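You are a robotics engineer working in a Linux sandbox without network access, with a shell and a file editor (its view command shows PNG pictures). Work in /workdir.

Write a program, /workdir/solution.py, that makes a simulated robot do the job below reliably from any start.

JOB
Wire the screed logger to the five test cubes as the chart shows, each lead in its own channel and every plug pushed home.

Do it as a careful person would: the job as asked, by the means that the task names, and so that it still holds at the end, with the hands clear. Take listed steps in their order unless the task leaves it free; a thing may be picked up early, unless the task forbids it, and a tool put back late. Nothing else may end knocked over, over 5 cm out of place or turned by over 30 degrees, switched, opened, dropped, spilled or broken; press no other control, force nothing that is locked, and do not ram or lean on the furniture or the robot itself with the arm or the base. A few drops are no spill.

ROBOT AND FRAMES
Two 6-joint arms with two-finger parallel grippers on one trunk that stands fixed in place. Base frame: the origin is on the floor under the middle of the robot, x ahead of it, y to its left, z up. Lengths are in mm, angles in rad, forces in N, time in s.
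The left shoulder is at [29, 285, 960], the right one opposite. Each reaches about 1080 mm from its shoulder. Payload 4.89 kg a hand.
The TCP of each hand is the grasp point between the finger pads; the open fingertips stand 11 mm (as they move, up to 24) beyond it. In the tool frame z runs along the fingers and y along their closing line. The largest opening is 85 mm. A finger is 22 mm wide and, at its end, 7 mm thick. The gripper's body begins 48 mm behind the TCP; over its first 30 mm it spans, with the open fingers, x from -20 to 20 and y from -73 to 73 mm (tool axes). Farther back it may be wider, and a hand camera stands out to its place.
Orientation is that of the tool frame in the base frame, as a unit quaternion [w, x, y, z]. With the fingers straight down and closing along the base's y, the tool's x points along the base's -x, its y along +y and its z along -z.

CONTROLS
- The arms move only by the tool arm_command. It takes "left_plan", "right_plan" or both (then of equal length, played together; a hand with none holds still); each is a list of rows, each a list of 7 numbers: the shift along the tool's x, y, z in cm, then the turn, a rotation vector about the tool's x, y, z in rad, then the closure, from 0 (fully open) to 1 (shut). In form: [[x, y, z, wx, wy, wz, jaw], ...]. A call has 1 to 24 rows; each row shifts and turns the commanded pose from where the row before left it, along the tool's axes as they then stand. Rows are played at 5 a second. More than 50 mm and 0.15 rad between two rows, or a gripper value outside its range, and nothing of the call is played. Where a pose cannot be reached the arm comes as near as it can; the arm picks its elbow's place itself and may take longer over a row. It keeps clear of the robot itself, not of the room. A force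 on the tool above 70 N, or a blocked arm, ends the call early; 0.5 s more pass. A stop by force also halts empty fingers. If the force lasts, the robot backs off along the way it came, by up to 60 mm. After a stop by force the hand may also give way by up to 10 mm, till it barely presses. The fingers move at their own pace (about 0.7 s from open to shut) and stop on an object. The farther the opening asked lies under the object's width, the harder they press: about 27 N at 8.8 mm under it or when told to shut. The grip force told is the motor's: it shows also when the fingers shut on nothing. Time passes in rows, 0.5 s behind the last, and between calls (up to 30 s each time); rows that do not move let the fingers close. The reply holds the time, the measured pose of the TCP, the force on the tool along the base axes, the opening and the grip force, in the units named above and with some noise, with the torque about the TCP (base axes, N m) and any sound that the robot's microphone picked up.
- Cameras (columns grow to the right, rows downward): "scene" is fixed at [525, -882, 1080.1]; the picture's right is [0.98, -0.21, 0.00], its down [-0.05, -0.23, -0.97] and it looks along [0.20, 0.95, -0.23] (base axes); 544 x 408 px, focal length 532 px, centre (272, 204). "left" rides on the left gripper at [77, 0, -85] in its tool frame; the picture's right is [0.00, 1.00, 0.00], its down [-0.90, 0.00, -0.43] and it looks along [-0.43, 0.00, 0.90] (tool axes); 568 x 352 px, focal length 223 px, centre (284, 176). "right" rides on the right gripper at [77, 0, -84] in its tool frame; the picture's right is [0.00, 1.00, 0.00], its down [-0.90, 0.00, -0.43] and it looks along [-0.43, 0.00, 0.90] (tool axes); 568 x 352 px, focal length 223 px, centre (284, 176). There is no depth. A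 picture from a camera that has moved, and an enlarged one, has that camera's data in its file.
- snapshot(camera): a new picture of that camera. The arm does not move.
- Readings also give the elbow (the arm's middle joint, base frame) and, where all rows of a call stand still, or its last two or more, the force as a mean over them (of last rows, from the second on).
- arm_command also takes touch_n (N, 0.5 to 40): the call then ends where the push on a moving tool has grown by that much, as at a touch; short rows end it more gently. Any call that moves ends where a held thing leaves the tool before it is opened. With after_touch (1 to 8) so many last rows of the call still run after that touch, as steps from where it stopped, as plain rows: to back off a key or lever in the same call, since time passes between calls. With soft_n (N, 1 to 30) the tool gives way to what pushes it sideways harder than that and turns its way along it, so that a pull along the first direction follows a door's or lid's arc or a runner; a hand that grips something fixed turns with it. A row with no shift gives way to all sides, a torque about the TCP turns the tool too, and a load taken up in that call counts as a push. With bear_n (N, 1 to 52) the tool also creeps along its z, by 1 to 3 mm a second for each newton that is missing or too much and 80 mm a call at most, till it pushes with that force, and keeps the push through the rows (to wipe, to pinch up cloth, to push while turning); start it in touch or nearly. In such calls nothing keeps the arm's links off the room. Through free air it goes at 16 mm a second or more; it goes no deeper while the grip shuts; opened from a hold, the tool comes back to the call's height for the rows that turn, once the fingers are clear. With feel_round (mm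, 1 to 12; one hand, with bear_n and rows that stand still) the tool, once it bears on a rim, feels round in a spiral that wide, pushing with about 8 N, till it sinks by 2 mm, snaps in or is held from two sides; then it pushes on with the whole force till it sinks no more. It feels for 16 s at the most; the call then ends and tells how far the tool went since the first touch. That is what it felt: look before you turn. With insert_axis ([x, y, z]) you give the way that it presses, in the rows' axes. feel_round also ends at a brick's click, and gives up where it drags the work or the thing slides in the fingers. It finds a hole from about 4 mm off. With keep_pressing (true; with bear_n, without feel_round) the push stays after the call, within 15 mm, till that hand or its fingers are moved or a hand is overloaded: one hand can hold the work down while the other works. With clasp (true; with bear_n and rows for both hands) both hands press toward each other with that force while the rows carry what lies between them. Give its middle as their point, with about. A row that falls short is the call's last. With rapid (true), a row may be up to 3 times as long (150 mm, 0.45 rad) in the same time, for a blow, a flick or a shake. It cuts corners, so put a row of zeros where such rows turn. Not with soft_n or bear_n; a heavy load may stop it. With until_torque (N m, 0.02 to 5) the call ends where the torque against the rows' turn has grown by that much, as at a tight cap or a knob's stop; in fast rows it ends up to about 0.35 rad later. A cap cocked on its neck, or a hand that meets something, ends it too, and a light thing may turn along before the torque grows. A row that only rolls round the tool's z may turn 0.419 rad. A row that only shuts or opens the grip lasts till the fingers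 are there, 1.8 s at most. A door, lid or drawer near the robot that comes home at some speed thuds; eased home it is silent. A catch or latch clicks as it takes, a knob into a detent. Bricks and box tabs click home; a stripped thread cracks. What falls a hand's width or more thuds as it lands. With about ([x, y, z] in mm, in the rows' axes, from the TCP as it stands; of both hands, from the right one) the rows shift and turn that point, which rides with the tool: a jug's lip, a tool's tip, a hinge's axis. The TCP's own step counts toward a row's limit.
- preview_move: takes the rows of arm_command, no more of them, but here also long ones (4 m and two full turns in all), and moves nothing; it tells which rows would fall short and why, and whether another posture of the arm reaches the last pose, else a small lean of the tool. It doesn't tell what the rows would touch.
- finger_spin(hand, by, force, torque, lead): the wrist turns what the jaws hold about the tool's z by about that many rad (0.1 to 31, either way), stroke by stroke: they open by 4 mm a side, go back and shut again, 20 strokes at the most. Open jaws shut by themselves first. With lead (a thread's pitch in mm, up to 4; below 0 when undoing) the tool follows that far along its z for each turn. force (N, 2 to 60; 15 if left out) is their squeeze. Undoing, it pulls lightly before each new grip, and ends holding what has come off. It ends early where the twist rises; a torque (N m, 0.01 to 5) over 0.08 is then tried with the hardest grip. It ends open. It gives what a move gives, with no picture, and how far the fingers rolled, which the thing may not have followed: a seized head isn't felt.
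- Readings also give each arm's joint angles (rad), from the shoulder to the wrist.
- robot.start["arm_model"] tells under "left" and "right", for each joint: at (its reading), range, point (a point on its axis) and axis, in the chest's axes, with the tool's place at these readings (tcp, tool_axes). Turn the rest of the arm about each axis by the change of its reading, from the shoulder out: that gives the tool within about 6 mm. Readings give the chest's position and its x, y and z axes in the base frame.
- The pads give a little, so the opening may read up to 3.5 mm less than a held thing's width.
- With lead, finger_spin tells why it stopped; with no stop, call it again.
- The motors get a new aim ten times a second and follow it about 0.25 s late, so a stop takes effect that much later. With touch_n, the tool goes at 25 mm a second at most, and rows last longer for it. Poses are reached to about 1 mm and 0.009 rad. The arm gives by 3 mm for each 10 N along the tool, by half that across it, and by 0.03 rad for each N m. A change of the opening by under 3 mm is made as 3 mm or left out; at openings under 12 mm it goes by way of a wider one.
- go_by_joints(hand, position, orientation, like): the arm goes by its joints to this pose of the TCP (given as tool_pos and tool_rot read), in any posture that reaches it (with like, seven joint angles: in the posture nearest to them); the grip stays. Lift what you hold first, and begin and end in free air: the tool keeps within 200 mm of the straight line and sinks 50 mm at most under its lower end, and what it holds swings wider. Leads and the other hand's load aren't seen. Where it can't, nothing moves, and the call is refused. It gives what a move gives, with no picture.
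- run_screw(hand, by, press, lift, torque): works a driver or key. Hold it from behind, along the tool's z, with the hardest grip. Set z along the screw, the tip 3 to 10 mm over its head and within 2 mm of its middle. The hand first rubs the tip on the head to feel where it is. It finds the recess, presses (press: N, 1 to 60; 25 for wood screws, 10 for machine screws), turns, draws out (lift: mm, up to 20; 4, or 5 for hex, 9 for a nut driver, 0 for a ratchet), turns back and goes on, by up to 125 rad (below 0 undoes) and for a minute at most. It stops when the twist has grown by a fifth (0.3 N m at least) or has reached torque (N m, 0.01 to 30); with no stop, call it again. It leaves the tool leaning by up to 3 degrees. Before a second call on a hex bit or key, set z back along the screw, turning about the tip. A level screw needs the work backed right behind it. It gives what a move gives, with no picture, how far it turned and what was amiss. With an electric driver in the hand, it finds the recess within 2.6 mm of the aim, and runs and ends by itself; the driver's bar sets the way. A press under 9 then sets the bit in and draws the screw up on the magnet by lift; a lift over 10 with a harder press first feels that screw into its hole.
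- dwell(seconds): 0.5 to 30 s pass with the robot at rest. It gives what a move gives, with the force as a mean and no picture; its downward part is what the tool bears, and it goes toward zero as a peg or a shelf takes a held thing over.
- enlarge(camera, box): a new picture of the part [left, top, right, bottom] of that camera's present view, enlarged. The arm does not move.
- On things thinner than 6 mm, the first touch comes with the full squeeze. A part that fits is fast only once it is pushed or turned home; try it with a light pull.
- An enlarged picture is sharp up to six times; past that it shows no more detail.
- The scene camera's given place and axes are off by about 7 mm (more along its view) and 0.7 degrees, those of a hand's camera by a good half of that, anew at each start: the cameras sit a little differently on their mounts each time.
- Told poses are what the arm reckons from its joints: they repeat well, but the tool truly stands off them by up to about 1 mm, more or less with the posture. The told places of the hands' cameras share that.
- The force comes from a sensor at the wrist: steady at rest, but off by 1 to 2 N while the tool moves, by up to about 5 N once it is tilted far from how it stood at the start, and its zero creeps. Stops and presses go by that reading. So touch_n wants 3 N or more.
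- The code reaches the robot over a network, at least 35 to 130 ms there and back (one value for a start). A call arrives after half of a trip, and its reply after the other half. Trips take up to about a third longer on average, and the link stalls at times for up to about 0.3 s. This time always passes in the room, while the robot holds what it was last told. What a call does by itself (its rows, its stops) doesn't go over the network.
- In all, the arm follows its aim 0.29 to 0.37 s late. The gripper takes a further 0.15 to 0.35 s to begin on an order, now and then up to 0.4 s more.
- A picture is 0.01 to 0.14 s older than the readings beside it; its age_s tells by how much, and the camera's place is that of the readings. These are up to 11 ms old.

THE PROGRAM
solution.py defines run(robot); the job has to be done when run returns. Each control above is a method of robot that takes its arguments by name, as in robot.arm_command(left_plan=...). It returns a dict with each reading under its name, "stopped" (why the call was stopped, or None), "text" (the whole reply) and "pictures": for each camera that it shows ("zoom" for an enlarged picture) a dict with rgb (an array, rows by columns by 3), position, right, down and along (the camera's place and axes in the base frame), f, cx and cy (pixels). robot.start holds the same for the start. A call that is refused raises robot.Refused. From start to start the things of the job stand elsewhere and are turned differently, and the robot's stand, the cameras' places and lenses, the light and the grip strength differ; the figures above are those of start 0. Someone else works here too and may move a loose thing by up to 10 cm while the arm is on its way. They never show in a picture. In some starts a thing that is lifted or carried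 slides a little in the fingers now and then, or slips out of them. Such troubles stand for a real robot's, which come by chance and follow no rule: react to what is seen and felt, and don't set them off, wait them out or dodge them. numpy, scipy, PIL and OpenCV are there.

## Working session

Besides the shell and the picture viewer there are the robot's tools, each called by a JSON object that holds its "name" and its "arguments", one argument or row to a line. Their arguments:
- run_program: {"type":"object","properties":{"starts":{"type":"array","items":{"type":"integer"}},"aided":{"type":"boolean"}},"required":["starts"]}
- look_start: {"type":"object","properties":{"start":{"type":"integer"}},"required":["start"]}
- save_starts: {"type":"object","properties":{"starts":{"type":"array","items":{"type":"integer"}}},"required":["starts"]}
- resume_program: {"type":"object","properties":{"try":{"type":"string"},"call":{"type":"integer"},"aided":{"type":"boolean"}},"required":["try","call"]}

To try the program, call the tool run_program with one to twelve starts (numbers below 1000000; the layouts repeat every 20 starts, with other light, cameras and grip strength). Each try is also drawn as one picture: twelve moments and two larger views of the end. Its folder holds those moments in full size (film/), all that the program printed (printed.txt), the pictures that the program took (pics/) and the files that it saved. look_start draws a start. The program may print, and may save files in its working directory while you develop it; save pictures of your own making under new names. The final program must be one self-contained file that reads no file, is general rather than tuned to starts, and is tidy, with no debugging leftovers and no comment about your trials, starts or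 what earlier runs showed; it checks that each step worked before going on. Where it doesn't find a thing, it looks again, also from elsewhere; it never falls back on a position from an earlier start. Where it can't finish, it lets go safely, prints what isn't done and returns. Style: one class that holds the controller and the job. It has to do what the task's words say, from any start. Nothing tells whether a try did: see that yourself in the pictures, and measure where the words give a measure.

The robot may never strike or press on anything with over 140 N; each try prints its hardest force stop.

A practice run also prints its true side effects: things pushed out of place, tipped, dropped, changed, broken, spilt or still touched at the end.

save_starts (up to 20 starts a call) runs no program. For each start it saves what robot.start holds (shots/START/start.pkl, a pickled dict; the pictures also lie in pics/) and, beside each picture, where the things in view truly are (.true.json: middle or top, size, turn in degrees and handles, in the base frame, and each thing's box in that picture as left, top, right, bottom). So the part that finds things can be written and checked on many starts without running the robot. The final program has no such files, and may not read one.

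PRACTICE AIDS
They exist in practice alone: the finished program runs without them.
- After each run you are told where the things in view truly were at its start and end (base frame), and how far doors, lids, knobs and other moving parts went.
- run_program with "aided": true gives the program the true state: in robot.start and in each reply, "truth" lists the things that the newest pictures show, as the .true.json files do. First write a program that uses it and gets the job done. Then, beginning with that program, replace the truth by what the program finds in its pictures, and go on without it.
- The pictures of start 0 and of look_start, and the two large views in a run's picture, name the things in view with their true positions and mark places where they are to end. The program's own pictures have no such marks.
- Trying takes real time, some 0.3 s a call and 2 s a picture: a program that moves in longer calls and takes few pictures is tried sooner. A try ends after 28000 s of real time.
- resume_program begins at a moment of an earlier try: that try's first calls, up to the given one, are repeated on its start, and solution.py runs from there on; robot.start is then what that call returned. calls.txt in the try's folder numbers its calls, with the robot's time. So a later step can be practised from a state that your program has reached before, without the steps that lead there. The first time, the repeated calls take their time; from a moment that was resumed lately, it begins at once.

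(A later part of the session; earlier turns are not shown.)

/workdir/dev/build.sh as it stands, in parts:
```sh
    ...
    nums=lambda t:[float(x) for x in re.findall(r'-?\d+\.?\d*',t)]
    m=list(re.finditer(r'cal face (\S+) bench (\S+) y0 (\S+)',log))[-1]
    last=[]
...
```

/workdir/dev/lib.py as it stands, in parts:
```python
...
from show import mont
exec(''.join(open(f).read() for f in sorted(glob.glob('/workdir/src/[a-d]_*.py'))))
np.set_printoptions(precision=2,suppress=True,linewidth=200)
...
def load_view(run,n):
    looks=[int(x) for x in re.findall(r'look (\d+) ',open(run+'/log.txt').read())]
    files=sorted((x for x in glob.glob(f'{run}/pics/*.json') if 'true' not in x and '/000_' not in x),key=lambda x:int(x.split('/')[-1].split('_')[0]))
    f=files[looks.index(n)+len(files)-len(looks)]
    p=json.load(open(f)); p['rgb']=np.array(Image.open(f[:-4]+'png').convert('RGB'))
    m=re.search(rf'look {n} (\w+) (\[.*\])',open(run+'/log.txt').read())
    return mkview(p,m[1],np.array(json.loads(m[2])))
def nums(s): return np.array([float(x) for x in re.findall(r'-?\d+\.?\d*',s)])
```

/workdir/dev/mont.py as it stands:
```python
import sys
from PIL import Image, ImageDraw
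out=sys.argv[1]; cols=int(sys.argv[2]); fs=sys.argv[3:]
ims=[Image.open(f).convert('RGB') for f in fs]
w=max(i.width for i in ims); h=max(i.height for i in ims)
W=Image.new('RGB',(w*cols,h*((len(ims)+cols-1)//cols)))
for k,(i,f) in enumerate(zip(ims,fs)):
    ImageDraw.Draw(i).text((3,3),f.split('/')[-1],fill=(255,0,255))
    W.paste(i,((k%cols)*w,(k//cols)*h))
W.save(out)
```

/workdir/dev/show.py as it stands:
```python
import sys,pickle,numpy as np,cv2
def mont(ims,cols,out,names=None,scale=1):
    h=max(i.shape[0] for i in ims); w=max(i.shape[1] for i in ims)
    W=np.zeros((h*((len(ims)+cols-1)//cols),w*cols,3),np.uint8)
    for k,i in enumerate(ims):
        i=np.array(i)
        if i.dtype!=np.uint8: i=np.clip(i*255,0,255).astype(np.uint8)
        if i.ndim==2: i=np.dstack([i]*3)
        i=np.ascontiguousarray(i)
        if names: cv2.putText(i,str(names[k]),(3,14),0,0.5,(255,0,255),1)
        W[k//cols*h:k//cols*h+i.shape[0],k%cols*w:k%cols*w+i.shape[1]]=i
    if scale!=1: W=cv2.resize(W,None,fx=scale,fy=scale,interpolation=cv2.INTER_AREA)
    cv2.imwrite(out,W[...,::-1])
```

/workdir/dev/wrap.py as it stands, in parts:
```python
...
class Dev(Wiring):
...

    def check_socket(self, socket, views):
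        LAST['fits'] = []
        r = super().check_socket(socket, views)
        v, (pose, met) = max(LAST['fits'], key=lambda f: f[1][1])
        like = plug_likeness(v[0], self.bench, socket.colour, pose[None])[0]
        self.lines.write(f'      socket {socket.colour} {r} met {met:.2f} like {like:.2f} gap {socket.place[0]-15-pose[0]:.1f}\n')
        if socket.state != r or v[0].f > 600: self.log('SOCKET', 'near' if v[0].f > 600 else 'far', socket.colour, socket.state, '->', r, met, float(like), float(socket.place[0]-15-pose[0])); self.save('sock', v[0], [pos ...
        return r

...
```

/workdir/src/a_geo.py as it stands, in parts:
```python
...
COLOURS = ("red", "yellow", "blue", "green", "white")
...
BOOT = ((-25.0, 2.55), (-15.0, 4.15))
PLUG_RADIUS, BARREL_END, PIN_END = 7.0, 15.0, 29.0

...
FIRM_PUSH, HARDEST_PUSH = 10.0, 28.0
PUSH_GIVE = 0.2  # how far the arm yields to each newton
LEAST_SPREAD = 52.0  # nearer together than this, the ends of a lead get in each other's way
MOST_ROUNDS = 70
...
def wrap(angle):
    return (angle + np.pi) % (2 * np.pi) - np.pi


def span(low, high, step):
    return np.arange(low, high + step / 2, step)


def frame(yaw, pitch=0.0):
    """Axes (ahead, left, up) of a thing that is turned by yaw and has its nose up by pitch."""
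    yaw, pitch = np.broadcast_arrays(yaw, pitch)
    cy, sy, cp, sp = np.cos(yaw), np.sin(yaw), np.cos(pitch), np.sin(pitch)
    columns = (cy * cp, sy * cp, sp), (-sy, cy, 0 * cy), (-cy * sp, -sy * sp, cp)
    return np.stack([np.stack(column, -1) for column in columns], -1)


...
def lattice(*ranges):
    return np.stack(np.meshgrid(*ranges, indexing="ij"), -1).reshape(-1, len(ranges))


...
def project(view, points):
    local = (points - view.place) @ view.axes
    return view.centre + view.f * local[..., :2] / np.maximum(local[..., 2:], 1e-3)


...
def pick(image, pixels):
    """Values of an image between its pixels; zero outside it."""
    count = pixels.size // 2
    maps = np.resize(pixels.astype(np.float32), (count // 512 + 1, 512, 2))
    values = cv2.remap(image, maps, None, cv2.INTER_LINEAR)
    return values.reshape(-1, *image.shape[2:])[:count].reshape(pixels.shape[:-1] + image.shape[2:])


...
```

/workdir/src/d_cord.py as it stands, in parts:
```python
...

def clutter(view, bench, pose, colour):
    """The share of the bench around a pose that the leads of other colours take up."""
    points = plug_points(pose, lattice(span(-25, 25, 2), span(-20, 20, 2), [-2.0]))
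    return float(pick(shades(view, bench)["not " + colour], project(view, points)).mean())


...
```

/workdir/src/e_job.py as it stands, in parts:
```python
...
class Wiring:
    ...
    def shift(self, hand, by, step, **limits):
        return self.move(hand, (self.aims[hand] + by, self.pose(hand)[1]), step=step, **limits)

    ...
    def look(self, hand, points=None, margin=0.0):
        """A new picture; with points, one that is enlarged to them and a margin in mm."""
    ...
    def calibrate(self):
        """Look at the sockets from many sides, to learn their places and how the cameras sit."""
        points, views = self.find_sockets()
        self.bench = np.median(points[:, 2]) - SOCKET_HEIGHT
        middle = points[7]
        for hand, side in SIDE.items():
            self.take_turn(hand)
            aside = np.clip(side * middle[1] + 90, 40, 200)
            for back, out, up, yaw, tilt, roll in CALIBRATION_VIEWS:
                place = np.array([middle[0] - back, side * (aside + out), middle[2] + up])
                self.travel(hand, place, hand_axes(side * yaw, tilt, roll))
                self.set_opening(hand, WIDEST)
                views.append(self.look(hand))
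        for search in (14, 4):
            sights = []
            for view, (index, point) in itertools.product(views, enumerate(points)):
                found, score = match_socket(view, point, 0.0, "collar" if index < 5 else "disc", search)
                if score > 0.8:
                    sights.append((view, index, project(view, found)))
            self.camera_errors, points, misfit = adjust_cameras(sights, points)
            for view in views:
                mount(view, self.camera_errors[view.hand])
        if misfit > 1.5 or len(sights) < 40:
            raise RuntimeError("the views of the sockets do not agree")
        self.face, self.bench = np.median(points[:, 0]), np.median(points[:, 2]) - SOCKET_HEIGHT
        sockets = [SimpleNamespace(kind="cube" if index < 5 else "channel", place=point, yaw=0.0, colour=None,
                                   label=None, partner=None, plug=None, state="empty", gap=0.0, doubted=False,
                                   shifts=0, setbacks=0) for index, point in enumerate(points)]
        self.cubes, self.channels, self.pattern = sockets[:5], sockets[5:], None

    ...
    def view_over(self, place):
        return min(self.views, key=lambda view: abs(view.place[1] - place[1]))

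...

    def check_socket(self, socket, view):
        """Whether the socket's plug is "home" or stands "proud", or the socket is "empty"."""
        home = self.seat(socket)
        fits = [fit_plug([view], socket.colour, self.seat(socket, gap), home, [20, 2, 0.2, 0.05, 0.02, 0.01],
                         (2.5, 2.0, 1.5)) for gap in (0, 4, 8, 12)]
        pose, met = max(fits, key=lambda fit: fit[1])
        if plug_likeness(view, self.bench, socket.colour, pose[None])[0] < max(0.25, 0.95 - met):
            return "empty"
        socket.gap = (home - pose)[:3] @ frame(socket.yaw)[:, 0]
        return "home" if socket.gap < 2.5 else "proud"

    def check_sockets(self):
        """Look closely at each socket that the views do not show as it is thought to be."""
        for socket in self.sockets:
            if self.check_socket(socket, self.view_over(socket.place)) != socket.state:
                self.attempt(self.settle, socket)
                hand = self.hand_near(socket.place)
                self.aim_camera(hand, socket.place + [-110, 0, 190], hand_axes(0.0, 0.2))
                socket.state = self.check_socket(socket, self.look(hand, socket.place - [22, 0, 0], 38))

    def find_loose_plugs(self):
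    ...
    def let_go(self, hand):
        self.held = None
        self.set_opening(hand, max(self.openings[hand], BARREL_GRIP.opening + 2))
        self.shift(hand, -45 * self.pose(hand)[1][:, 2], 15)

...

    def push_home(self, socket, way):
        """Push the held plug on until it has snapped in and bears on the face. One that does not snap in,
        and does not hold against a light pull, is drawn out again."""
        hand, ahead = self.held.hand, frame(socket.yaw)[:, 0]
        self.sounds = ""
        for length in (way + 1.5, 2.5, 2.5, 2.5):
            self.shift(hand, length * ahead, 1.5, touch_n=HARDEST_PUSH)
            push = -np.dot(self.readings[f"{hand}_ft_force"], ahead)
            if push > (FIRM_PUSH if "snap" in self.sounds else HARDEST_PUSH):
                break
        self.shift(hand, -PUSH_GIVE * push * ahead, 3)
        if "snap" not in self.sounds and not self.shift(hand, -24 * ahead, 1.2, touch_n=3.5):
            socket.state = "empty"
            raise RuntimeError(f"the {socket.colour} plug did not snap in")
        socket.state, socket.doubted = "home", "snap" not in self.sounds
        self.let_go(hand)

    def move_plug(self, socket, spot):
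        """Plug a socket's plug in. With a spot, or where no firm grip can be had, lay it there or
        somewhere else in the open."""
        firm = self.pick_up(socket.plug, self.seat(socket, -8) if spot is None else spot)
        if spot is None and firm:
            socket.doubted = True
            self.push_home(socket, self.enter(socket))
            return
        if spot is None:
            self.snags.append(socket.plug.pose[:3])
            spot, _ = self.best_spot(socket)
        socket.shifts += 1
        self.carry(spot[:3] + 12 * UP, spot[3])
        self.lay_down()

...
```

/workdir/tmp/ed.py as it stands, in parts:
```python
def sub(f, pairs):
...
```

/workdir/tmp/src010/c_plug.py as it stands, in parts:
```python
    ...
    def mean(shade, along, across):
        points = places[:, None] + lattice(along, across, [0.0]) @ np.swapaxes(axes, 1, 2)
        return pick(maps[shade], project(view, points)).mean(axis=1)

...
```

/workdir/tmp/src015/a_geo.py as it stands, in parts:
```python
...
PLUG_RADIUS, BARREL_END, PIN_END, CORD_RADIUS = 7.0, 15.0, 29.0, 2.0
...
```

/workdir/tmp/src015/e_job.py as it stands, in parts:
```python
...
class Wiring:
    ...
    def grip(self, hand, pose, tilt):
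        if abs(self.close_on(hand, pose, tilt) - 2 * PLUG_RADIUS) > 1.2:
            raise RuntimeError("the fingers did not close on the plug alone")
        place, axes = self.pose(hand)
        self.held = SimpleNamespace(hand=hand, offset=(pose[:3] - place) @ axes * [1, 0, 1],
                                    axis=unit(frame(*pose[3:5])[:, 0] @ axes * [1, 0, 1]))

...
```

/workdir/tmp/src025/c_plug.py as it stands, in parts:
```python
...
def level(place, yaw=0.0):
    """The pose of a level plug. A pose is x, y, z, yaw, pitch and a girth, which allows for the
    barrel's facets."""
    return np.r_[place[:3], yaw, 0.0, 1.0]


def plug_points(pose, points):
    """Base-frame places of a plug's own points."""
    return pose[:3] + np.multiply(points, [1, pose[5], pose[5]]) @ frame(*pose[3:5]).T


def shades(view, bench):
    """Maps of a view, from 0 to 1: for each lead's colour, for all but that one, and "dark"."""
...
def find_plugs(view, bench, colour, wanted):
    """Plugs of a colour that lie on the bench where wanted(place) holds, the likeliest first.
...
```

```bash
cd /workdir/tmp && python - <<'P'
from ed import sub
sub('../src/a_geo.py',[('LEAST_SPREAD = 52.0', '''# Gaps between a barrel and the face that count as home: in an overview and in a close-up.
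FAR_GAP, NEAR_GAP = 1.2, 0.5
CREEP = 1.3  # by how much that gap may grow from one overview to another
LEAST_SPREAD = 52.0''')])
sub('../src/e_job.py',[
('''                                   label=None, partner=None, plug=None, state="empty", gap=0.0, doubted=False,
                                   shifts=0, setbacks=0) for index, point in enumerate(points)]''',
'''                                   label=None, partner=None, plug=None, state="empty", gap=0.0, gap_limit=FAR_GAP,
                                   doubted=False, shifts=0, setbacks=0) for index, point in enumerate(points)]'''),
('''    def check_socket(self, socket, view):
        """Whether the socket's plug is "home" or stands "proud", or the socket is "empty"."""''',
'''    def check_socket(self, socket, view, limit):
        """Whether the socket's plug is "home" or stands "proud" beyond a limit, or the socket is "empty"."""'''),
('''"home" if socket.gap < 2.5 else "proud"''','''"home" if socket.gap < limit else "proud"'''),
('''        """Look closely at each socket that the views do not show as it is thought to be."""
        for socket in self.sockets:
            if self.check_socket(socket, self.view_over(socket.place)) != socket.state:
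''','''        """Look closely at each socket that the views do not show as it is thought to be. They err
        alike each time, so they also show where a plug has crept out since it was last seen."""
        for socket in self.sockets:
            if self.check_socket(socket, self.view_over(socket.place), socket.gap_limit) != socket.state:
'''),
('''                socket.state = self.check_socket(socket, self.look(hand, socket.place - [22, 0, 0], 38))
''','''                view = self.look(hand, socket.place - [22, 0, 0], 38)
                socket.state, socket.gap_limit = self.check_socket(socket, view, NEAR_GAP), FAR_GAP
            elif socket.state == "home":
                socket.gap_limit = min(socket.gap_limit, socket.gap + CREEP)
'''),
('    def push_home(self, socket, way):','    def move_plug(self, socket, spot):','''    def press(self, hand, ahead, way):
        """Push the held plug on until it bears on the face, the harder if it is not heard to snap in."""
        for length in (way + 1.5, 2.5, 2.5, 2.5):
            self.shift(hand, length * ahead, 1.5, touch_n=HARDEST_PUSH)
            push = -np.dot(self.readings[f"{hand}_ft_force"], ahead)
            if push > (FIRM_PUSH if "snap" in self.sounds else HARDEST_PUSH):
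                break
        self.shift(hand, -PUSH_GIVE * push * ahead, 3)

    def push_home(self, socket, way):
        """Push the held plug home and let go. One that does not snap in, and does not hold against a
        light pull, is drawn out again."""
        hand, ahead = self.held.hand, frame(socket.yaw)[:, 0]
        self.sounds = ""
        self.press(hand, ahead, way)
        socket.doubted = "snap" not in self.sounds
        if socket.doubted:
            if not self.shift(hand, -24 * ahead, 1.2, touch_n=3.5):
                socket.state = "empty"
                raise RuntimeError(f"the {socket.colour} plug did not snap in")
            self.press(hand, ahead, 0.0)
        socket.state = "home"
        self.let_go(hand)

'''),
])
s=open('../dev/wrap.py').read()
s=s.replace("def check_socket(self, socket, views):","def check_socket(self, socket, views, limit):").replace("super().check_socket(socket, views)","super().check_socket(socket, views, limit)").replace("gap=0.0, doubted=False","gap=0.0, gap_limit=FAR_GAP, doubted=False")
open('../dev/wrap.py','w').write(s)
P
cd .. && grep -n -A32 "def press" src/e_job.py | tail -14; cat tmp/ed.py; dev/build.sh quiet 025_start216 429
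```

```text
596-                raise RuntimeError(f"the {socket.colour} plug did not snap in")
597-            self.press(hand, ahead, 0.0)
598-        socket.state = "home"
599-        self.let_go(hand)
600-
601-    def move_plug(self, socket, spot):
602-        """Plug a socket's plug in. With a spot, or where no firm grip can be had, lay it there or
603-        somewhere else in the open."""
604-        firm = self.pick_up(socket.plug, self.seat(socket, -8) if spot is None else spot)
605-        if spot is None and firm:
606-            socket.doubted = True
607-            self.push_home(socket, self.enter(socket))
608-            return
609-        if spot is None:
def sub(f, pairs):
    s=open(f).read()
    for p in pairs:
        if len(p)==2:
            assert s.count(p[0])==1,(s.count(p[0]),p[0]); s=s.replace(*p)
        else:
            a=s.index(p[0]); b=s.index(p[1],a); s=s[:a]+p[2]+s[b:]
    open(f,'w').write(s)
{'face': 887.97, 'bench': 739.61, 'y0': 59.68, 'cubes': [[888.8, 358.6, 774.0], [888.0, 273.4, 774.2], [887.6, 195.5, 774.5], [887.7, -76.3, 775.0], [888.0, -154.6, 775.0]], 'errors': {'left': [-1.8568, -2.8454, 5.3208, -0.0042, 0.0062, 0.0029], 'right': [0.5333, -2.6362, -4.028, -0.0003, 0.0064, 0.0014]}, 'state': 'hhehhhhhhh', 'yank': 0}
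1579 lines
```

{"name": "resume_program", "arguments": {
  "try": "025_start216",
  "call": 429
}}

```text
start 216: the program ran to its end; ended at 2033 s after 773 calls; force stops 0; side effects: none; picture: runs/027_start216/film.png
truly, at the start (base frame, mm): red lead middle [734.0, 211.0, 744.0]; red plug middle [812.0, 278.0, 747.0], turned -67.0 degrees; red plug middle [835.0, 223.0, 747.0], turned -67.0 degrees; yellow lead middle [611.0, 398.0, 729.0]; yellow plug middle [711.0, 406.0, 747.0], turned -102.0 degrees; yellow plug middle [698.0, 346.0, 747.0], turned -102.0 degrees; blue lead middle [655.0, -179.0, 741.0]; blue plug middle [748.0, -133.0, 747.0], turned -81.0 degrees; blue plug middle [757.0, -192.0, 747.0], turned -81.0 degrees; green lead middle [701.0, 163.0, 743.0]; green plug middle [804.0, 149.0, 747.0], turned -113.0 degrees; green plug middle [779.0, 95.0, 747.0], turned -114.0 degrees; white lead middle [740.0, -83.0, 743.0]; white plug middle [819.0, -18.0, 747.0], turned -67.0 degrees; white plug middle [843.0, -73.0, 747.0], turned -67.0 degrees; gypsum cube middle [919.0, 359.0, 775.0], turned -86.0 degrees
truly, at the end (base frame, mm): red lead middle [791.0, 247.0, 754.0]; red plug middle [876.0, 359.0, 775.0], turned -89.0 degrees; red plug middle [875.0, 134.0, 775.0], turned -90.0 degrees; yellow lead middle [782.0, 187.0, 755.0]; yellow plug middle [876.0, 274.0, 775.0], turned -90.0 degrees; yellow plug middle [876.0, 96.0, 775.0], turned -90.0 degrees; blue lead middle [785.0, -46.0, 760.0]; blue plug middle [876.0, 57.0, 775.0], turned -89.0 degrees; blue plug middle [876.0, -154.0, 775.0], turned -90.0 degrees; green lead middle [790.0, 114.0, 755.0]; green plug middle [876.0, 196.0, 775.0], turned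 -90.0 degrees; green plug middle [876.0, 20.0, 775.0], turned -91.0 degrees; white lead middle [780.0, -48.0, 756.0]; white plug middle [876.0, -18.0, 775.0], turned -90.0 degrees; white plug middle [876.0, -76.0, 775.0], turned -90.0 degrees; dark stain pot middle [713.0, 665.0, 763.0], turned -90.0 degrees
[771 t2033] END hhhhhhhhhh gL @-34 !lead is caught.! gL @-34 !lead is caught.! sockp sockp againrR NOSNAP-FAST gL @-28 !lead is caught.! sockp sockp againrR NOSNAP-FAST gL @-34 !lead is caught.! sockp sockp againrR NOSNAP-FAST gL @-20 !lead is caught.! sockp sockp againrR NOSNAP-FAST sockp sockh gL @-34 !lead is caught.! sockp sockh sockp sockh gL @-34 !lead is caught.! sockp sockh sockp sockp sockp sockh sockp sockh sockp sockh againrR NOSNAP-FAST gL @-28 !lead is caught.! sockp sockh sockp sockh sockp sockh sockp sockh sockp sockh gL @-34 !lead is caught.! sockp sockh sockp sockh sockp sockh sockp sockh gL @-28 !lead is caught.! sockp sockh sockp sockp sockp sockh sockp sockh againrR NOSNAP-FAST sockp sockh gL @-20
```

```bash
cd /workdir && grep -E "SOCKET near|SETBACK|ACT|\] plug " runs/027_start216/log.txt | sed -e 's/true None//' | cut -c1-130; python dev/mont.py tmp/m.png 4 $(ls runs/027_start216/*near.jpg | awk 'NR%2==1' | head -12)
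```

```text
[12 t806] ACT gL
[18 t813] plug green [838.6 138.3 749.1] [-9.6 -6.6] 1.00 met 0.79 clutter 0.67 grip (-34, 0.0, 13.0) 
[26 t828] SETBACK Setback: the lead is caught.
[39 t852] ACT gL
[45 t859] plug green [838.3 131.4 749.5] [-13.4  -2.9] 0.85 met 0.54 clutter 0.69 grip (-34, 0.0, 13.0) 
[53 t874] SETBACK Setback: the lead is caught.
[72 t907] SOCKET near red home -> proud 0.98 0.75 0.85
[72 t907] ACT againrR
[104 t963] ACT gL
[110 t971] plug green [839.2 127.  748.9] [-17.8  -3.9] 1.00 met 0.83 clutter 0.98 grip (-28, 0.0, 15.4) 
[118 t985] SETBACK Setback: the lead is caught.
[137 t1017] SOCKET near red home -> proud 0.99 0.78 1.83
[137 t1017] ACT againrR
[169 t1073] ACT gL
[175 t1080] plug green [839.  128.4 748.5] [-17.8  -3.9] 1.00 met 0.66 clutter 1.36 grip (-34, 0.0, 13.0) 
[183 t1094] SETBACK Setback: the lead is caught.
[202 t1126] SOCKET near red home -> proud 0.99 0.80 1.00
[202 t1126] ACT againrR
[234 t1182] ACT gL
[240 t1190] plug green [838.8 122.8 748.2] [-20.8  -3.6] 1.00 met 0.56 clutter 1.28 grip (-20, 0.0, 21.0) 
[247 t1203] SETBACK Setback: the lead is caught.
[266 t1236] SOCKET near red home -> proud 0.90 0.80 0.60
[266 t1236] ACT againrR
[304 t1299] SOCKET near red home -> home 0.88 0.79 -0.07
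[304 t1299] ACT gL
[311 t1309] plug green [845.7 124.3 748.8] [-19.1  -4.2] 1.01 met 0.69 clutter 1.09 grip (-34, 0.0, 13.0) 
[319 t1324] SETBACK Setback: the lead is caught.
[338 t1354] SOCKET near red home -> home 0.90 0.77 0.12
[344 t1361] SOCKET near red home -> home 0.95 0.80 -0.06
[344 t1361] ACT gL
[351 t1372] plug green [843.3 122.  749.1] [-19.3  -4.4] 1.00 met 0.74 clutter 1.40 grip (-34, 0.0, 13.0) 
[359 t1386] SETBACK Setback: the lead is caught.
[378 t1419] SOCKET near red home -> home 0.89 0.75 -0.05
[391 t1439] SOCKET near red home -> proud 0.99 0.79 1.44
[397 t1444] SOCKET near yellow home -> home 0.94 0.74 -0.65
[403 t1450] SOCKET near blue home -> home 0.97 0.77 -1.09
[409 t1456] SOCKET near green home -> home 0.95 0.72 -1.05
[409 t1456] ACT againrR
[441 t1513] ACT gL
[447 t1522] plug green [846.7 121.5 748.2] [-19.2  -4. ] 1.01 met 0.75 clutter 1.54 grip (-28, 0.0, 15.4) 
[455 t1538] SETBACK Setback: the lead is caught.
[474 t1568] SOCKET near red home -> home 0.90 0.77 0.15
[487 t1589] SOCKET near red home -> home 0.99 0.79 -0.80
[493 t1594] SOCKET near yellow home -> home 0.95 0.74 -1.16
[499 t1600] SOCKET near blue home -> home 0.95 0.78 -0.97
[505 t1606] SOCKET near green home -> home 0.97 0.72 -1.04
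[505 t1606] ACT gL
[512 t1616] plug green [843.7 120.3 749.1] [-21.3  -4.5] 1.01 met 0.78 clutter 1.73 grip (-34, 0.0, 13.0) 
[520 t1631] SETBACK Setback: the lead is caught.
[539 t1662] SOCKET near red home -> home 0.90 0.76 0.15
[552 t1681] SOCKET near red home -> home 0.99 0.81 0.35
[558 t1687] SOCKET near yellow home -> home 0.95 0.76 -0.74
[564 t1692] SOCKET near blue home -> home 0.96 0.77 -0.93
[564 t1692] ACT gL
[571 t1702] plug green [842.7 118.5 748.5] [-22.2  -4.3] 1.01 met 0.77 clutter 1.78 grip (-28, 0.0, 15.4) 
[579 t1717] SETBACK Setback: the lead is caught.
[598 t1747] SOCKET near red home -> home 0.88 0.76 0.29
[611 t1767] SOCKET near red home -> proud 0.97 0.80 0.76
[617 t1772] SOCKET near yellow home -> home 0.95 0.75 -1.43
[623 t1778] SOCKET near blue home -> home 0.96 0.78 -0.70
[623 t1778] ACT againrR
[661 t1841] SOCKET near red home -> home 0.90 0.79 0.30
[661 t1841] ACT gL
[668 t1851] plug green [845.1 118.1 748.7] [-21.5  -5.2] 1.01 met 0.77 clutter 1.94 grip (-20, -1.1, 18.8) 
[677 t1868] SETBACK Setback: the lead is caught.
[696 t1898] SOCKET near red home -> home 0.88 0.77 0.49
[696 t1898] ACT gL
[703 t1908] plug green [836.9 119.  748.6] [-23.7  -1.6] 1.01 met 0.87 clutter 0.54 grip (-34, 0.0, 13.0) 
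[729 t1959] SOCKET near red home -> home 0.88 0.76 0.35
[729 t1959] ACT gL
[736 t1968] plug green [821.9 188.  748.3] [19.1 -3.3] 1.00 met 0.92 clutter 0.00 grip (-4, 0.0, 21.0) 
[770 t2030] SOCKET near red home -> home 0.88 0.75 0.16
```

View /workdir/tmp/m.png

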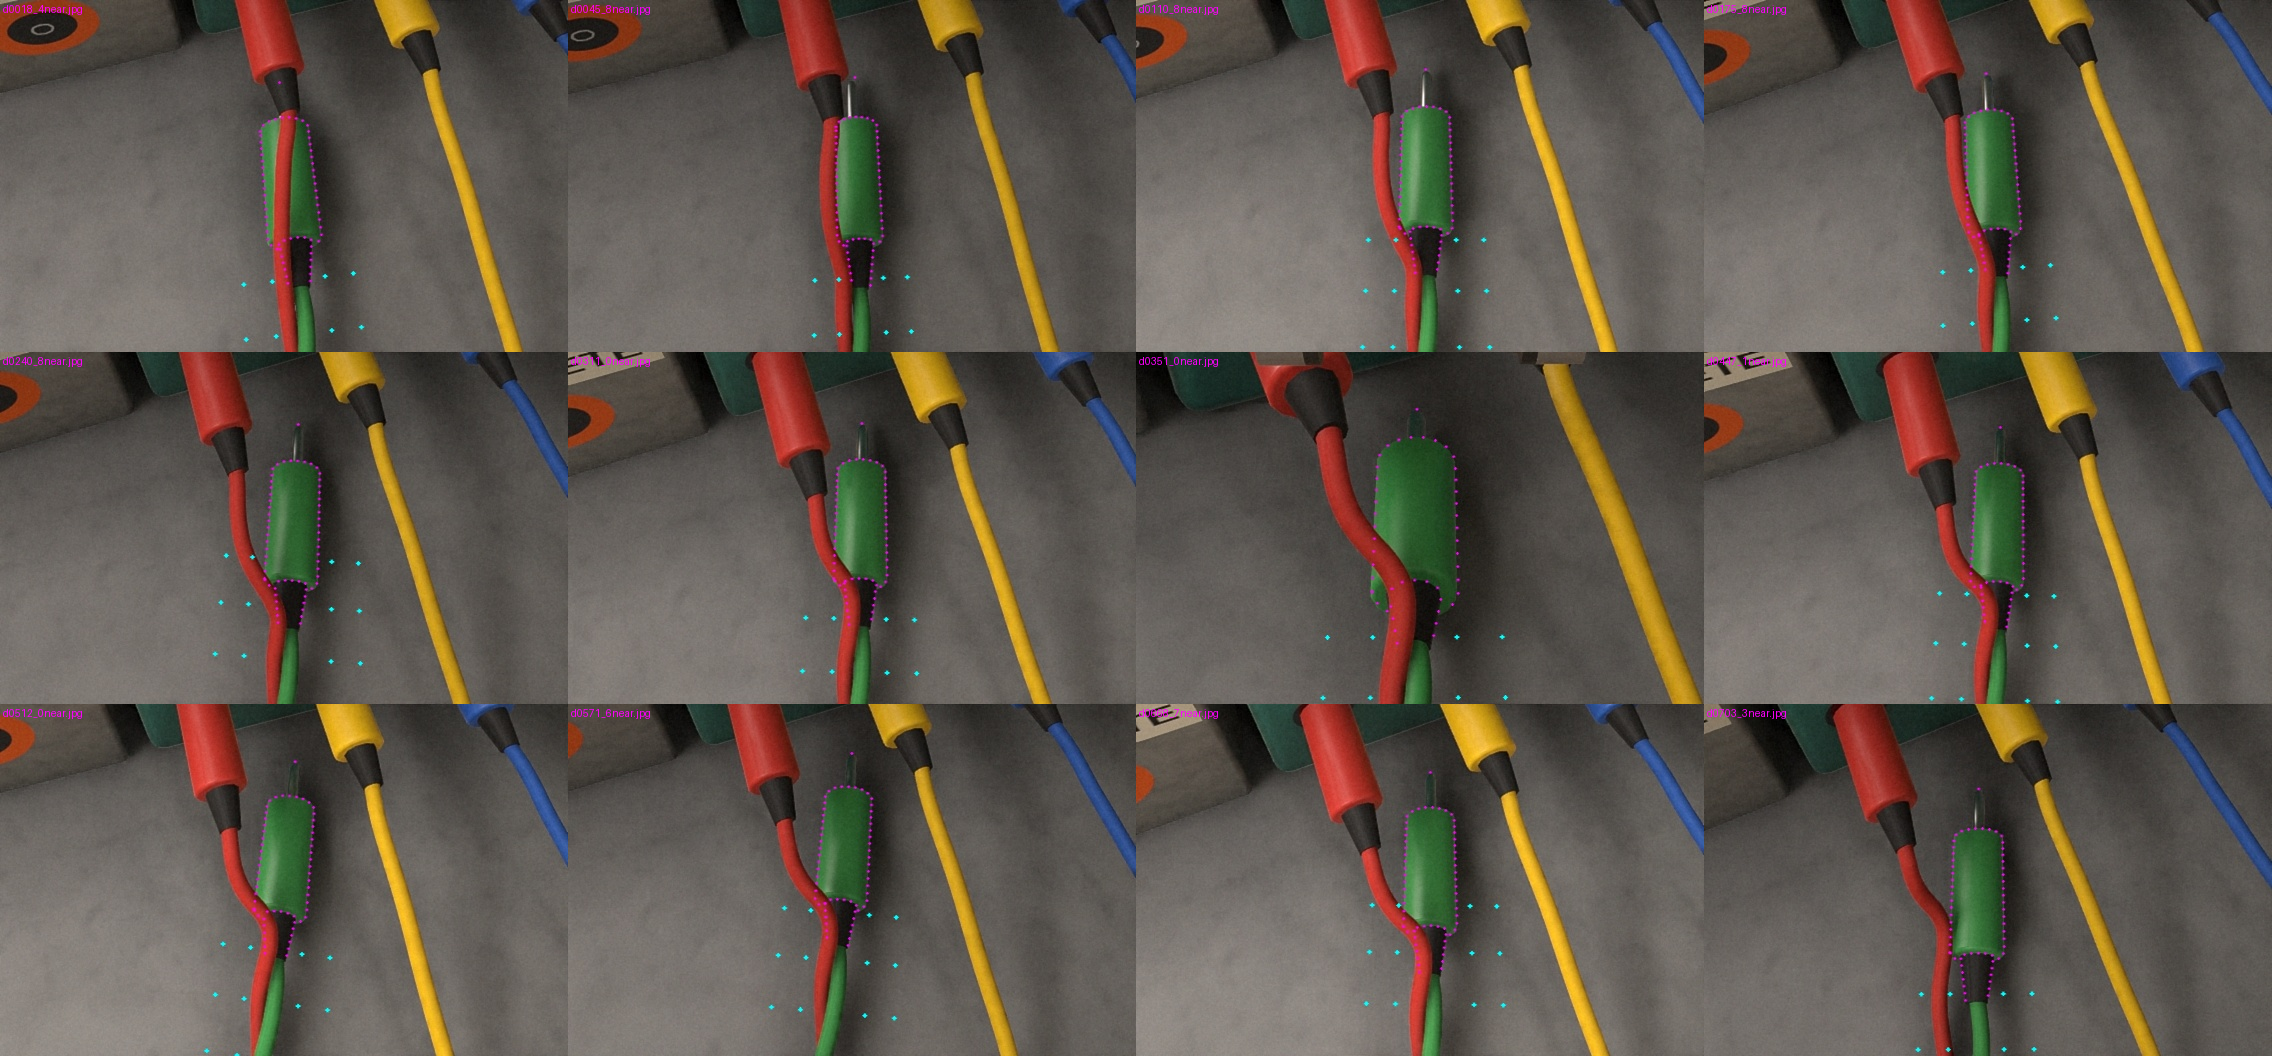

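```bash
cd /workdir && python - <<'P'
import glob
from PIL import Image
fs=[sorted(glob.glob('runs/025_start219/d*Ltop.jpg'))[i] for i in (10,17,20,27)]+[sorted(glob.glob('runs/027_start216/d*Ltop.jpg'))[i] for i in (0,-2)]
import subprocess; subprocess.run(['python','dev/mont.py','tmp/m.png','3']+fs)
P
cat > dev/t24.py <<'P'
exec(open('/workdir/dev/lib.py').read())
rows=[]
for run in sorted(glob.glob('/workdir/runs/019_*')+glob.glob('/workdir/runs/02[3-9]_*')+glob.glob('/workdir/runs/03*')):
    if run.endswith('023_start209'): continue
    log=open(run+'/log.txt').read()
    for part in re.split(r'(?=\[\d+ t\d+\] state )',log)[1:]:
        g=re.search(r'\[(\d+) t\d+\] plug (\w+) (\[.*?\]) (\[.*?\]) \S+ met (\S+) clutter (\S+) grip \((.*?)\)',part)
        if not g: continue
        sb=re.search(r'SETBACK Setback: (.*)',part); out='ok' if not sb else sb[1].split()[-1]
        st=re.search(r'state \w+ (.*)',part)[1]
        far=[float(x) for x in re.findall(g[2][0]+r'\d\.\d\d/(\S+?)/',st)]
        if float(g[6])>0.1 or max(far)>0.3: rows.append((float(g[6]),far,int(nums(g[7])[0]),out,run[14:17]+run[-3:]))
print(' ; '.join(f'{r[0]} {r[1]} @{r[2]} {r[3]}' for r in sorted(rows) if r[0]<1.0))
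P
python dev/t24.py
```

```text
0.0 [1.65] @-4 ok ; 0.14 [0.07] @-8 ok ; 0.15 [0.0, 0.02] @-14 caught. ; 0.15 [0.0, 0.14] @-4 aside. ; 0.15 [0.0, 0.15] @-14 ok ; 0.15 [0.12] @-8 ok ; 0.15 [0.12, 0.25] @-8 ok ; 0.15 [0.14] @-8 ok ; 0.15 [0.15] @-14 aside. ; 0.15 [0.86] @-4 aside. ; 0.16 [0.21] @-8 ok ; 0.17 [0.02] @-20 ok ; 0.17 [0.09] @-28 ok ; 0.17 [0.13] @-28 ok ; 0.17 [0.16] @4 alone. ; 0.17 [0.17] @12 ok ; 0.17 [0.17] @12 ok ; 0.17 [0.17] @12 ok ; 0.17 [0.17] @12 ok ; 0.17 [0.17] @12 ok ; 0.17 [0.17] @12 ok ; 0.17 [0.17] @12 ok ; 0.17 [0.17] @12 ok ; 0.18 [0.0, 0.19] @-28 ok ; 0.18 [0.06] @-8 ok ; 0.19 [0.0, 0.21] @12 ok ; 0.2 [0.0, 0.19] @-28 ok ; 0.2 [0.0, 0.19] @-28 ok ; 0.2 [0.0, 0.19] @-28 one). ; 0.2 [0.46] @12 down. ; 0.21 [0.0, 0.13] @19 down. ; 0.21 [0.16] @-4 ok ; 0.22 [1.07] @19 down. ; 0.23 [0.23] @19 ok ; 0.24 [0.25] @19 ok ; 0.25 [0.25] @31 ok ; 0.25 [0.25] @31 ok ; 0.25 [0.33] @31 down. ; 0.29 [1.64] @12 down. ; 0.3 [1.34] @31 down. ; 0.33 [0.19] @31 down. ; 0.47 [0.37] @-20 ok ; 0.47 [0.6] @-4 ok ; 0.48 [1.91] @19 down. ; 0.49 [0.66] @12 down. ; 0.52 [0.25] @31 down. ; 0.53 [0.76] @19 down. ; 0.54 [1.41] @-34 ok ; 0.58 [0.2] @31 down. ; 0.58 [0.25] @-34 caught. ; 0.6 [0.97] @31 aside. ; 0.6 [1.66] @12 down. ; 0.62 [0.19] @19 down. ; 0.64 [1.33] @31 down. ; 0.67 [1.09] @-34 caught. ; 0.67 [1.29] @-34 caught. ; 0.67 [1.32] @-34 caught. ; 0.67 [1.4] @-34 caught. ; 0.69 [0.2] @-34 ok ; 0.69 [1.44] @-34 caught. ; 0.72 [0.3] @31 down. ; 0.73 [1.33] @-4 down. ; 0.74 [0.19] @12 down. ; 0.74 [1.46] @-34 caught. ; 0.78 [0.2, 0.95] @31 aside. ; 0.82 [0.21, 1.01] @-34 ok ; 0.83 [0.25] @-4 caught. ; 0.84 [0.35] @-28 caught. ; 0.86 [0.17] @19 down. ; 0.86 [1.62] @4 down. ; 0.88 [1.86] @4 down. ; 0.88 [1.87] @31 down. ; 0.91 [0.22, 0.98] @31 ok ; 0.92 [0.44] @19 down.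 ; 0.94 [1.58] @12 down. ; 0.98 [1.58] @-28 caught.Traceback (most recent call last):
  File "<stdin>", line 3, in <module>
IndexError: list index out of range
```

View /workdir/tmp/m.png

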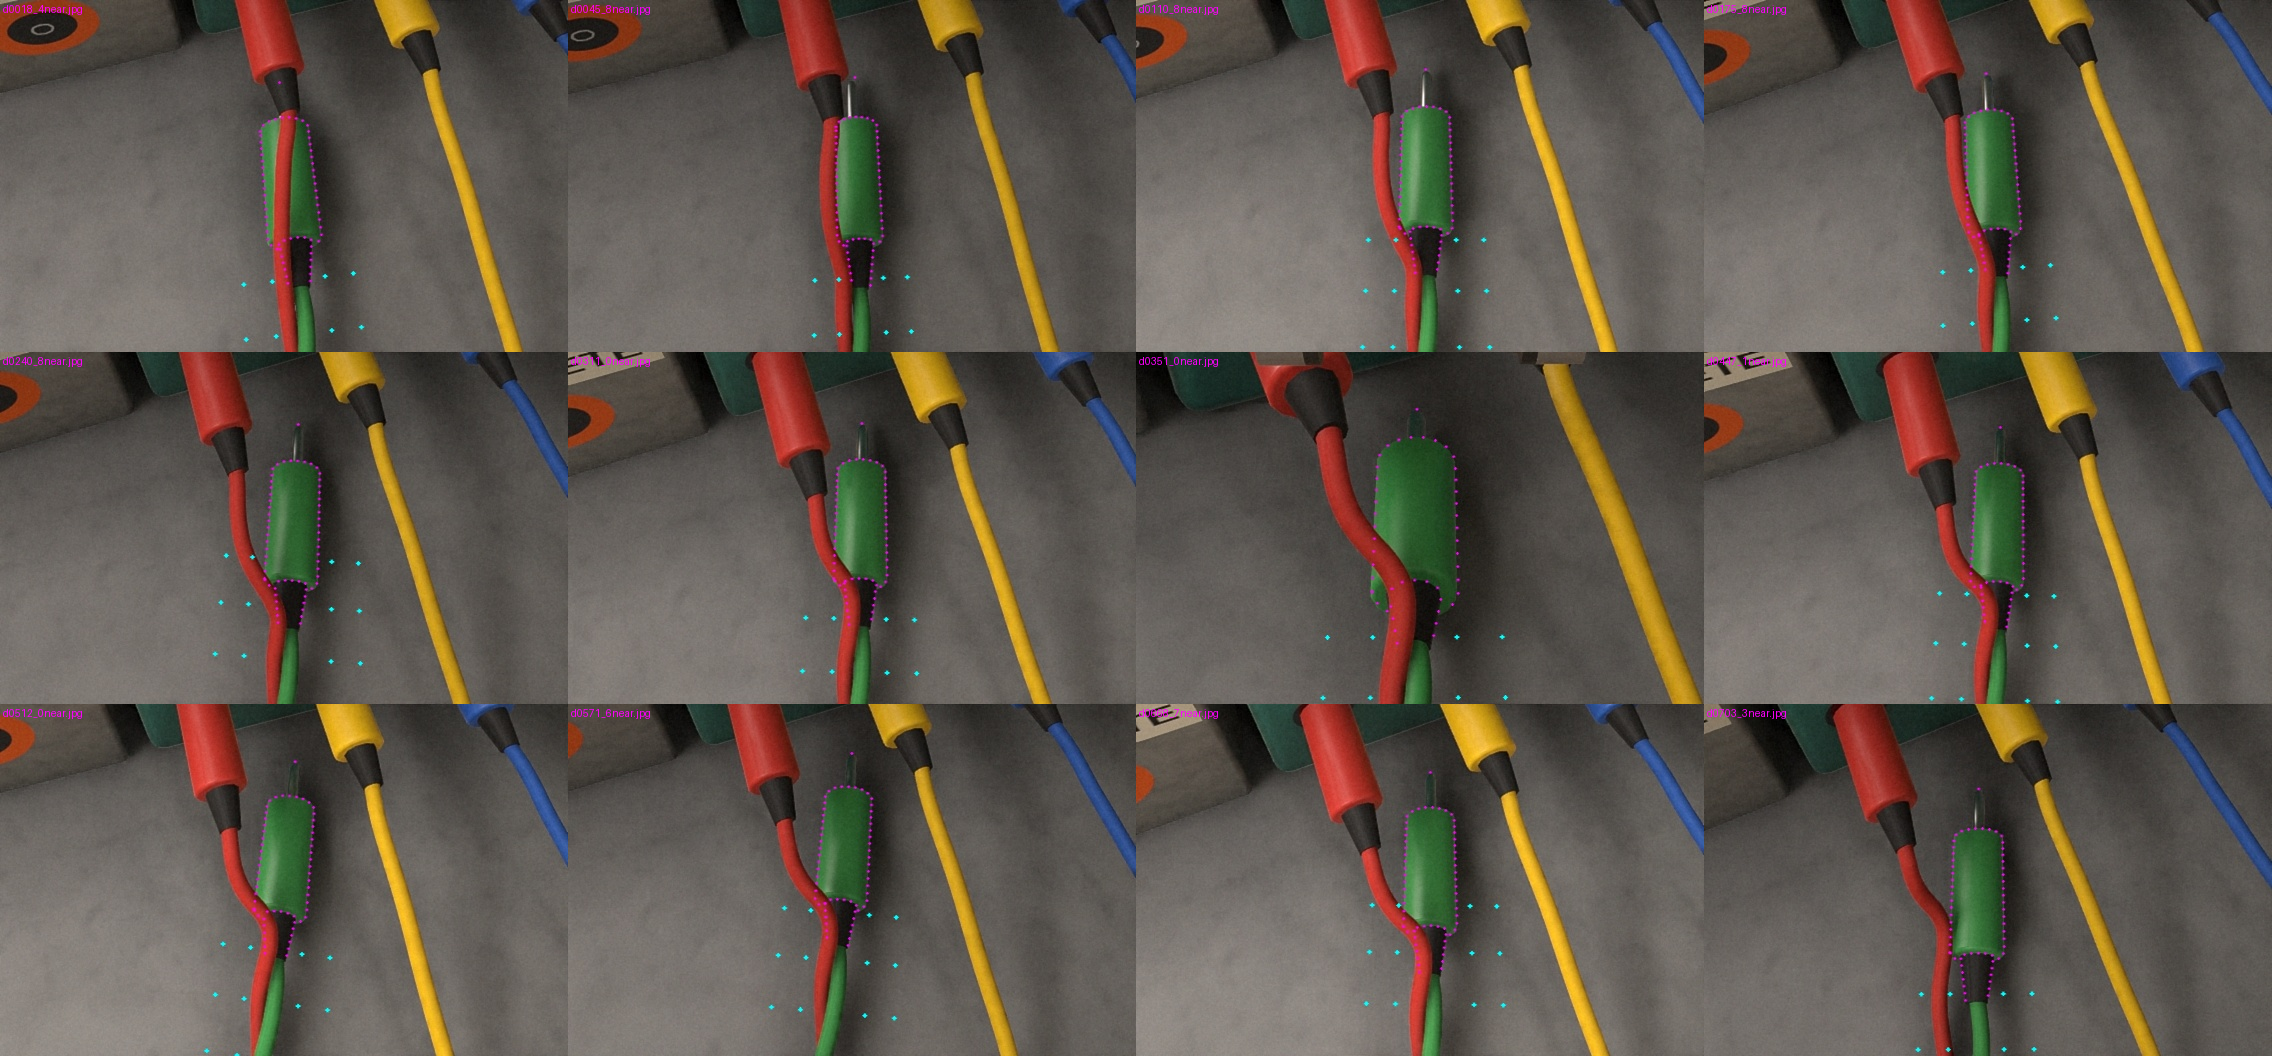

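```bash
cd /workdir && ls runs/025_start219/d*Ltop.jpg | wc -l; python dev/mont.py tmp/m.png 3 $(ls runs/025_start219/d*Ltop.jpg | awk 'NR==8||NR==10||NR==17||NR==21||NR==25||NR==26')
```

```text
26
```

View /workdir/tmp/m.png

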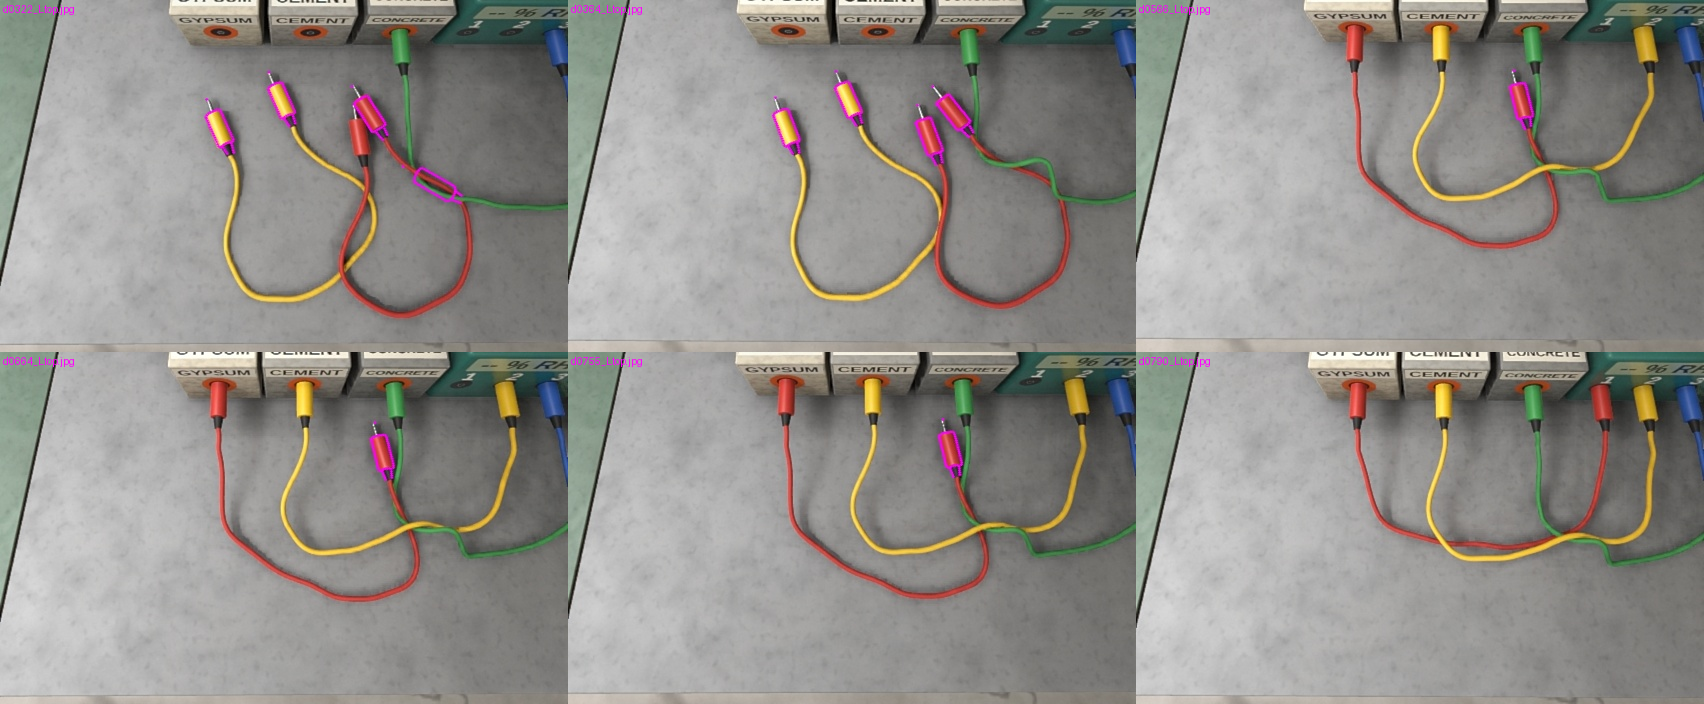

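```bash
cd /workdir/tmp && python - <<'P'
from ed import sub
sub('../src/d_cord.py',[('def clutter(view, bench, pose, colour):','''def best_stretch(view, bench, plug):
    """Follow a plug's cord from its boot, and give a grip on the stretch that lies most in the open.
    The grip has a pose of its own, which points along the cord toward the plug."""
    maps, turns, grips = shades(view, bench), span(-0.5, 0.5, 0.05), []
    place, yaw = np.r_[plug_points(plug.pose, [BOOT[0][0], 0, 0])[:2], bench + CORD_RADIUS + 1], plug.pose[3]

    def shown(shade, points):
        return pick(maps[shade], project(view, points))

    for length in span(4, 160, 4):
        trails = place - frame(yaw + turns)[:, None, :, 0] * span(3, 12, 3)[:, None]
        scores = (shown(plug.colour, trails) + 0.4 * shown("not " + plug.colour, trails)).mean(axis=1)
        yaw += turns[np.argmax(scores - 0.3 * turns ** 2)]
        place = place - 4 * frame(yaw)[:, 0]
        room = plug_points(level(place, yaw), lattice(span(-16, 16, 2), span(-16, 16, 2), [0.0])).reshape(17, 17, 3)
        own = shown(plug.colour, room)
        crowd = shown("not " + plug.colour, room).mean() + np.delete(own, np.s_[5:12], axis=1).mean()
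        cost = 0.4 + 8 * crowd + 3 * max(0.5 - own[3:14, 7:10].max(axis=1).min(), 0) + length / 1000
        grips.append(SimpleNamespace(station=0.0, aside=0.0, width=2 * CORD_RADIUS, opening=15.0, firm=False,
                                     pose=level(np.r_[place[:2], bench + PLUG_RADIUS], wrap(yaw)), cost=cost))
    return min(grips[3:], key=lambda grip: grip.cost)


def clutter(view, bench, pose, colour):''')])
sub('../src/a_geo.py',[('PLUG_RADIUS, BARREL_END, PIN_END = 7.0, 15.0, 29.0','PLUG_RADIUS, BARREL_END, PIN_END, CORD_RADIUS = 7.0, 15.0, 29.0, 2.2'),
('FAR_GAP, NEAR_GAP = 1.2, 0.5','FAR_GAP, NEAR_GAP = 2.0, 0.5')])
P
cd .. && cat > dev/t25.py <<'P'
# cord stretches on saved overviews: run:call ...
exec(open('/workdir/dev/lib.py').read().replace("exec(''.join(open(f).read() for","exec(''.join(open(f).read().replace('    return min(grips[3:]','    global ALL; ALL=grips\\n    return min(grips[3:]') for"))
ims=[]
for a in sys.argv[1:]:
    run,call,side=a.split(':'); run='/workdir/runs/'+run; log=open(run+'/log.txt').read()
    face,bench=map(float,re.findall(r'cal face (\S+) bench (\S+)',log)[-1])
    looks=[int(x) for x in re.findall(r'look (\d+) ',log) if int(x)<=int(call)]
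    v=load_view(run,looks[-2 if side=='L' else -1]); im=np.clip(v.rgb,0,255).astype(np.uint8).copy(); T=[]
    for c in COLOURS:
        for p in find_plugs(v,bench,c,lambda q:q[0]<face-30):
            if p.score<.7: continue
            g=best_stretch(v,bench,p)
            for s in ALL: u=project(v,s.pose[:3]-[0,0,4]); cv2.circle(im,(int(u[0]),int(u[1])),0,(0,0,0),-1)
            q=project(v,plug_points(g.pose,[[11,14.5,-4],[11,-14.5,-4],[-11,-14.5,-4],[-11,14.5,-4]])); cv2.polylines(im,[np.int32(q)],True,(255,0,255),1,cv2.LINE_AA); T.append((q.mean(0),g.cost))
    im=im[::-1,::-1].copy()
    for u,c in T: cv2.putText(im,f'{c:.2f}',(int(568-u[0])+16,int(352-u[1])),0,0.42,(0,255,255),1,cv2.LINE_AA)
    ims.append(im)
while len(ims)%3: ims.append(ims[0]*0)
cv2.imwrite('/workdir/tmp/m.png',np.vstack([np.hstack(ims[i:i+3]) for i in range(0,len(ims),3)])[...,::-1])
P
python dev/t25.py 025_start216:429:L 025_start216:194:L 025_start216:88:R 025_start219:566:L 025_start219:364:L 025_start219:81:R
```

```text
(no output)
```

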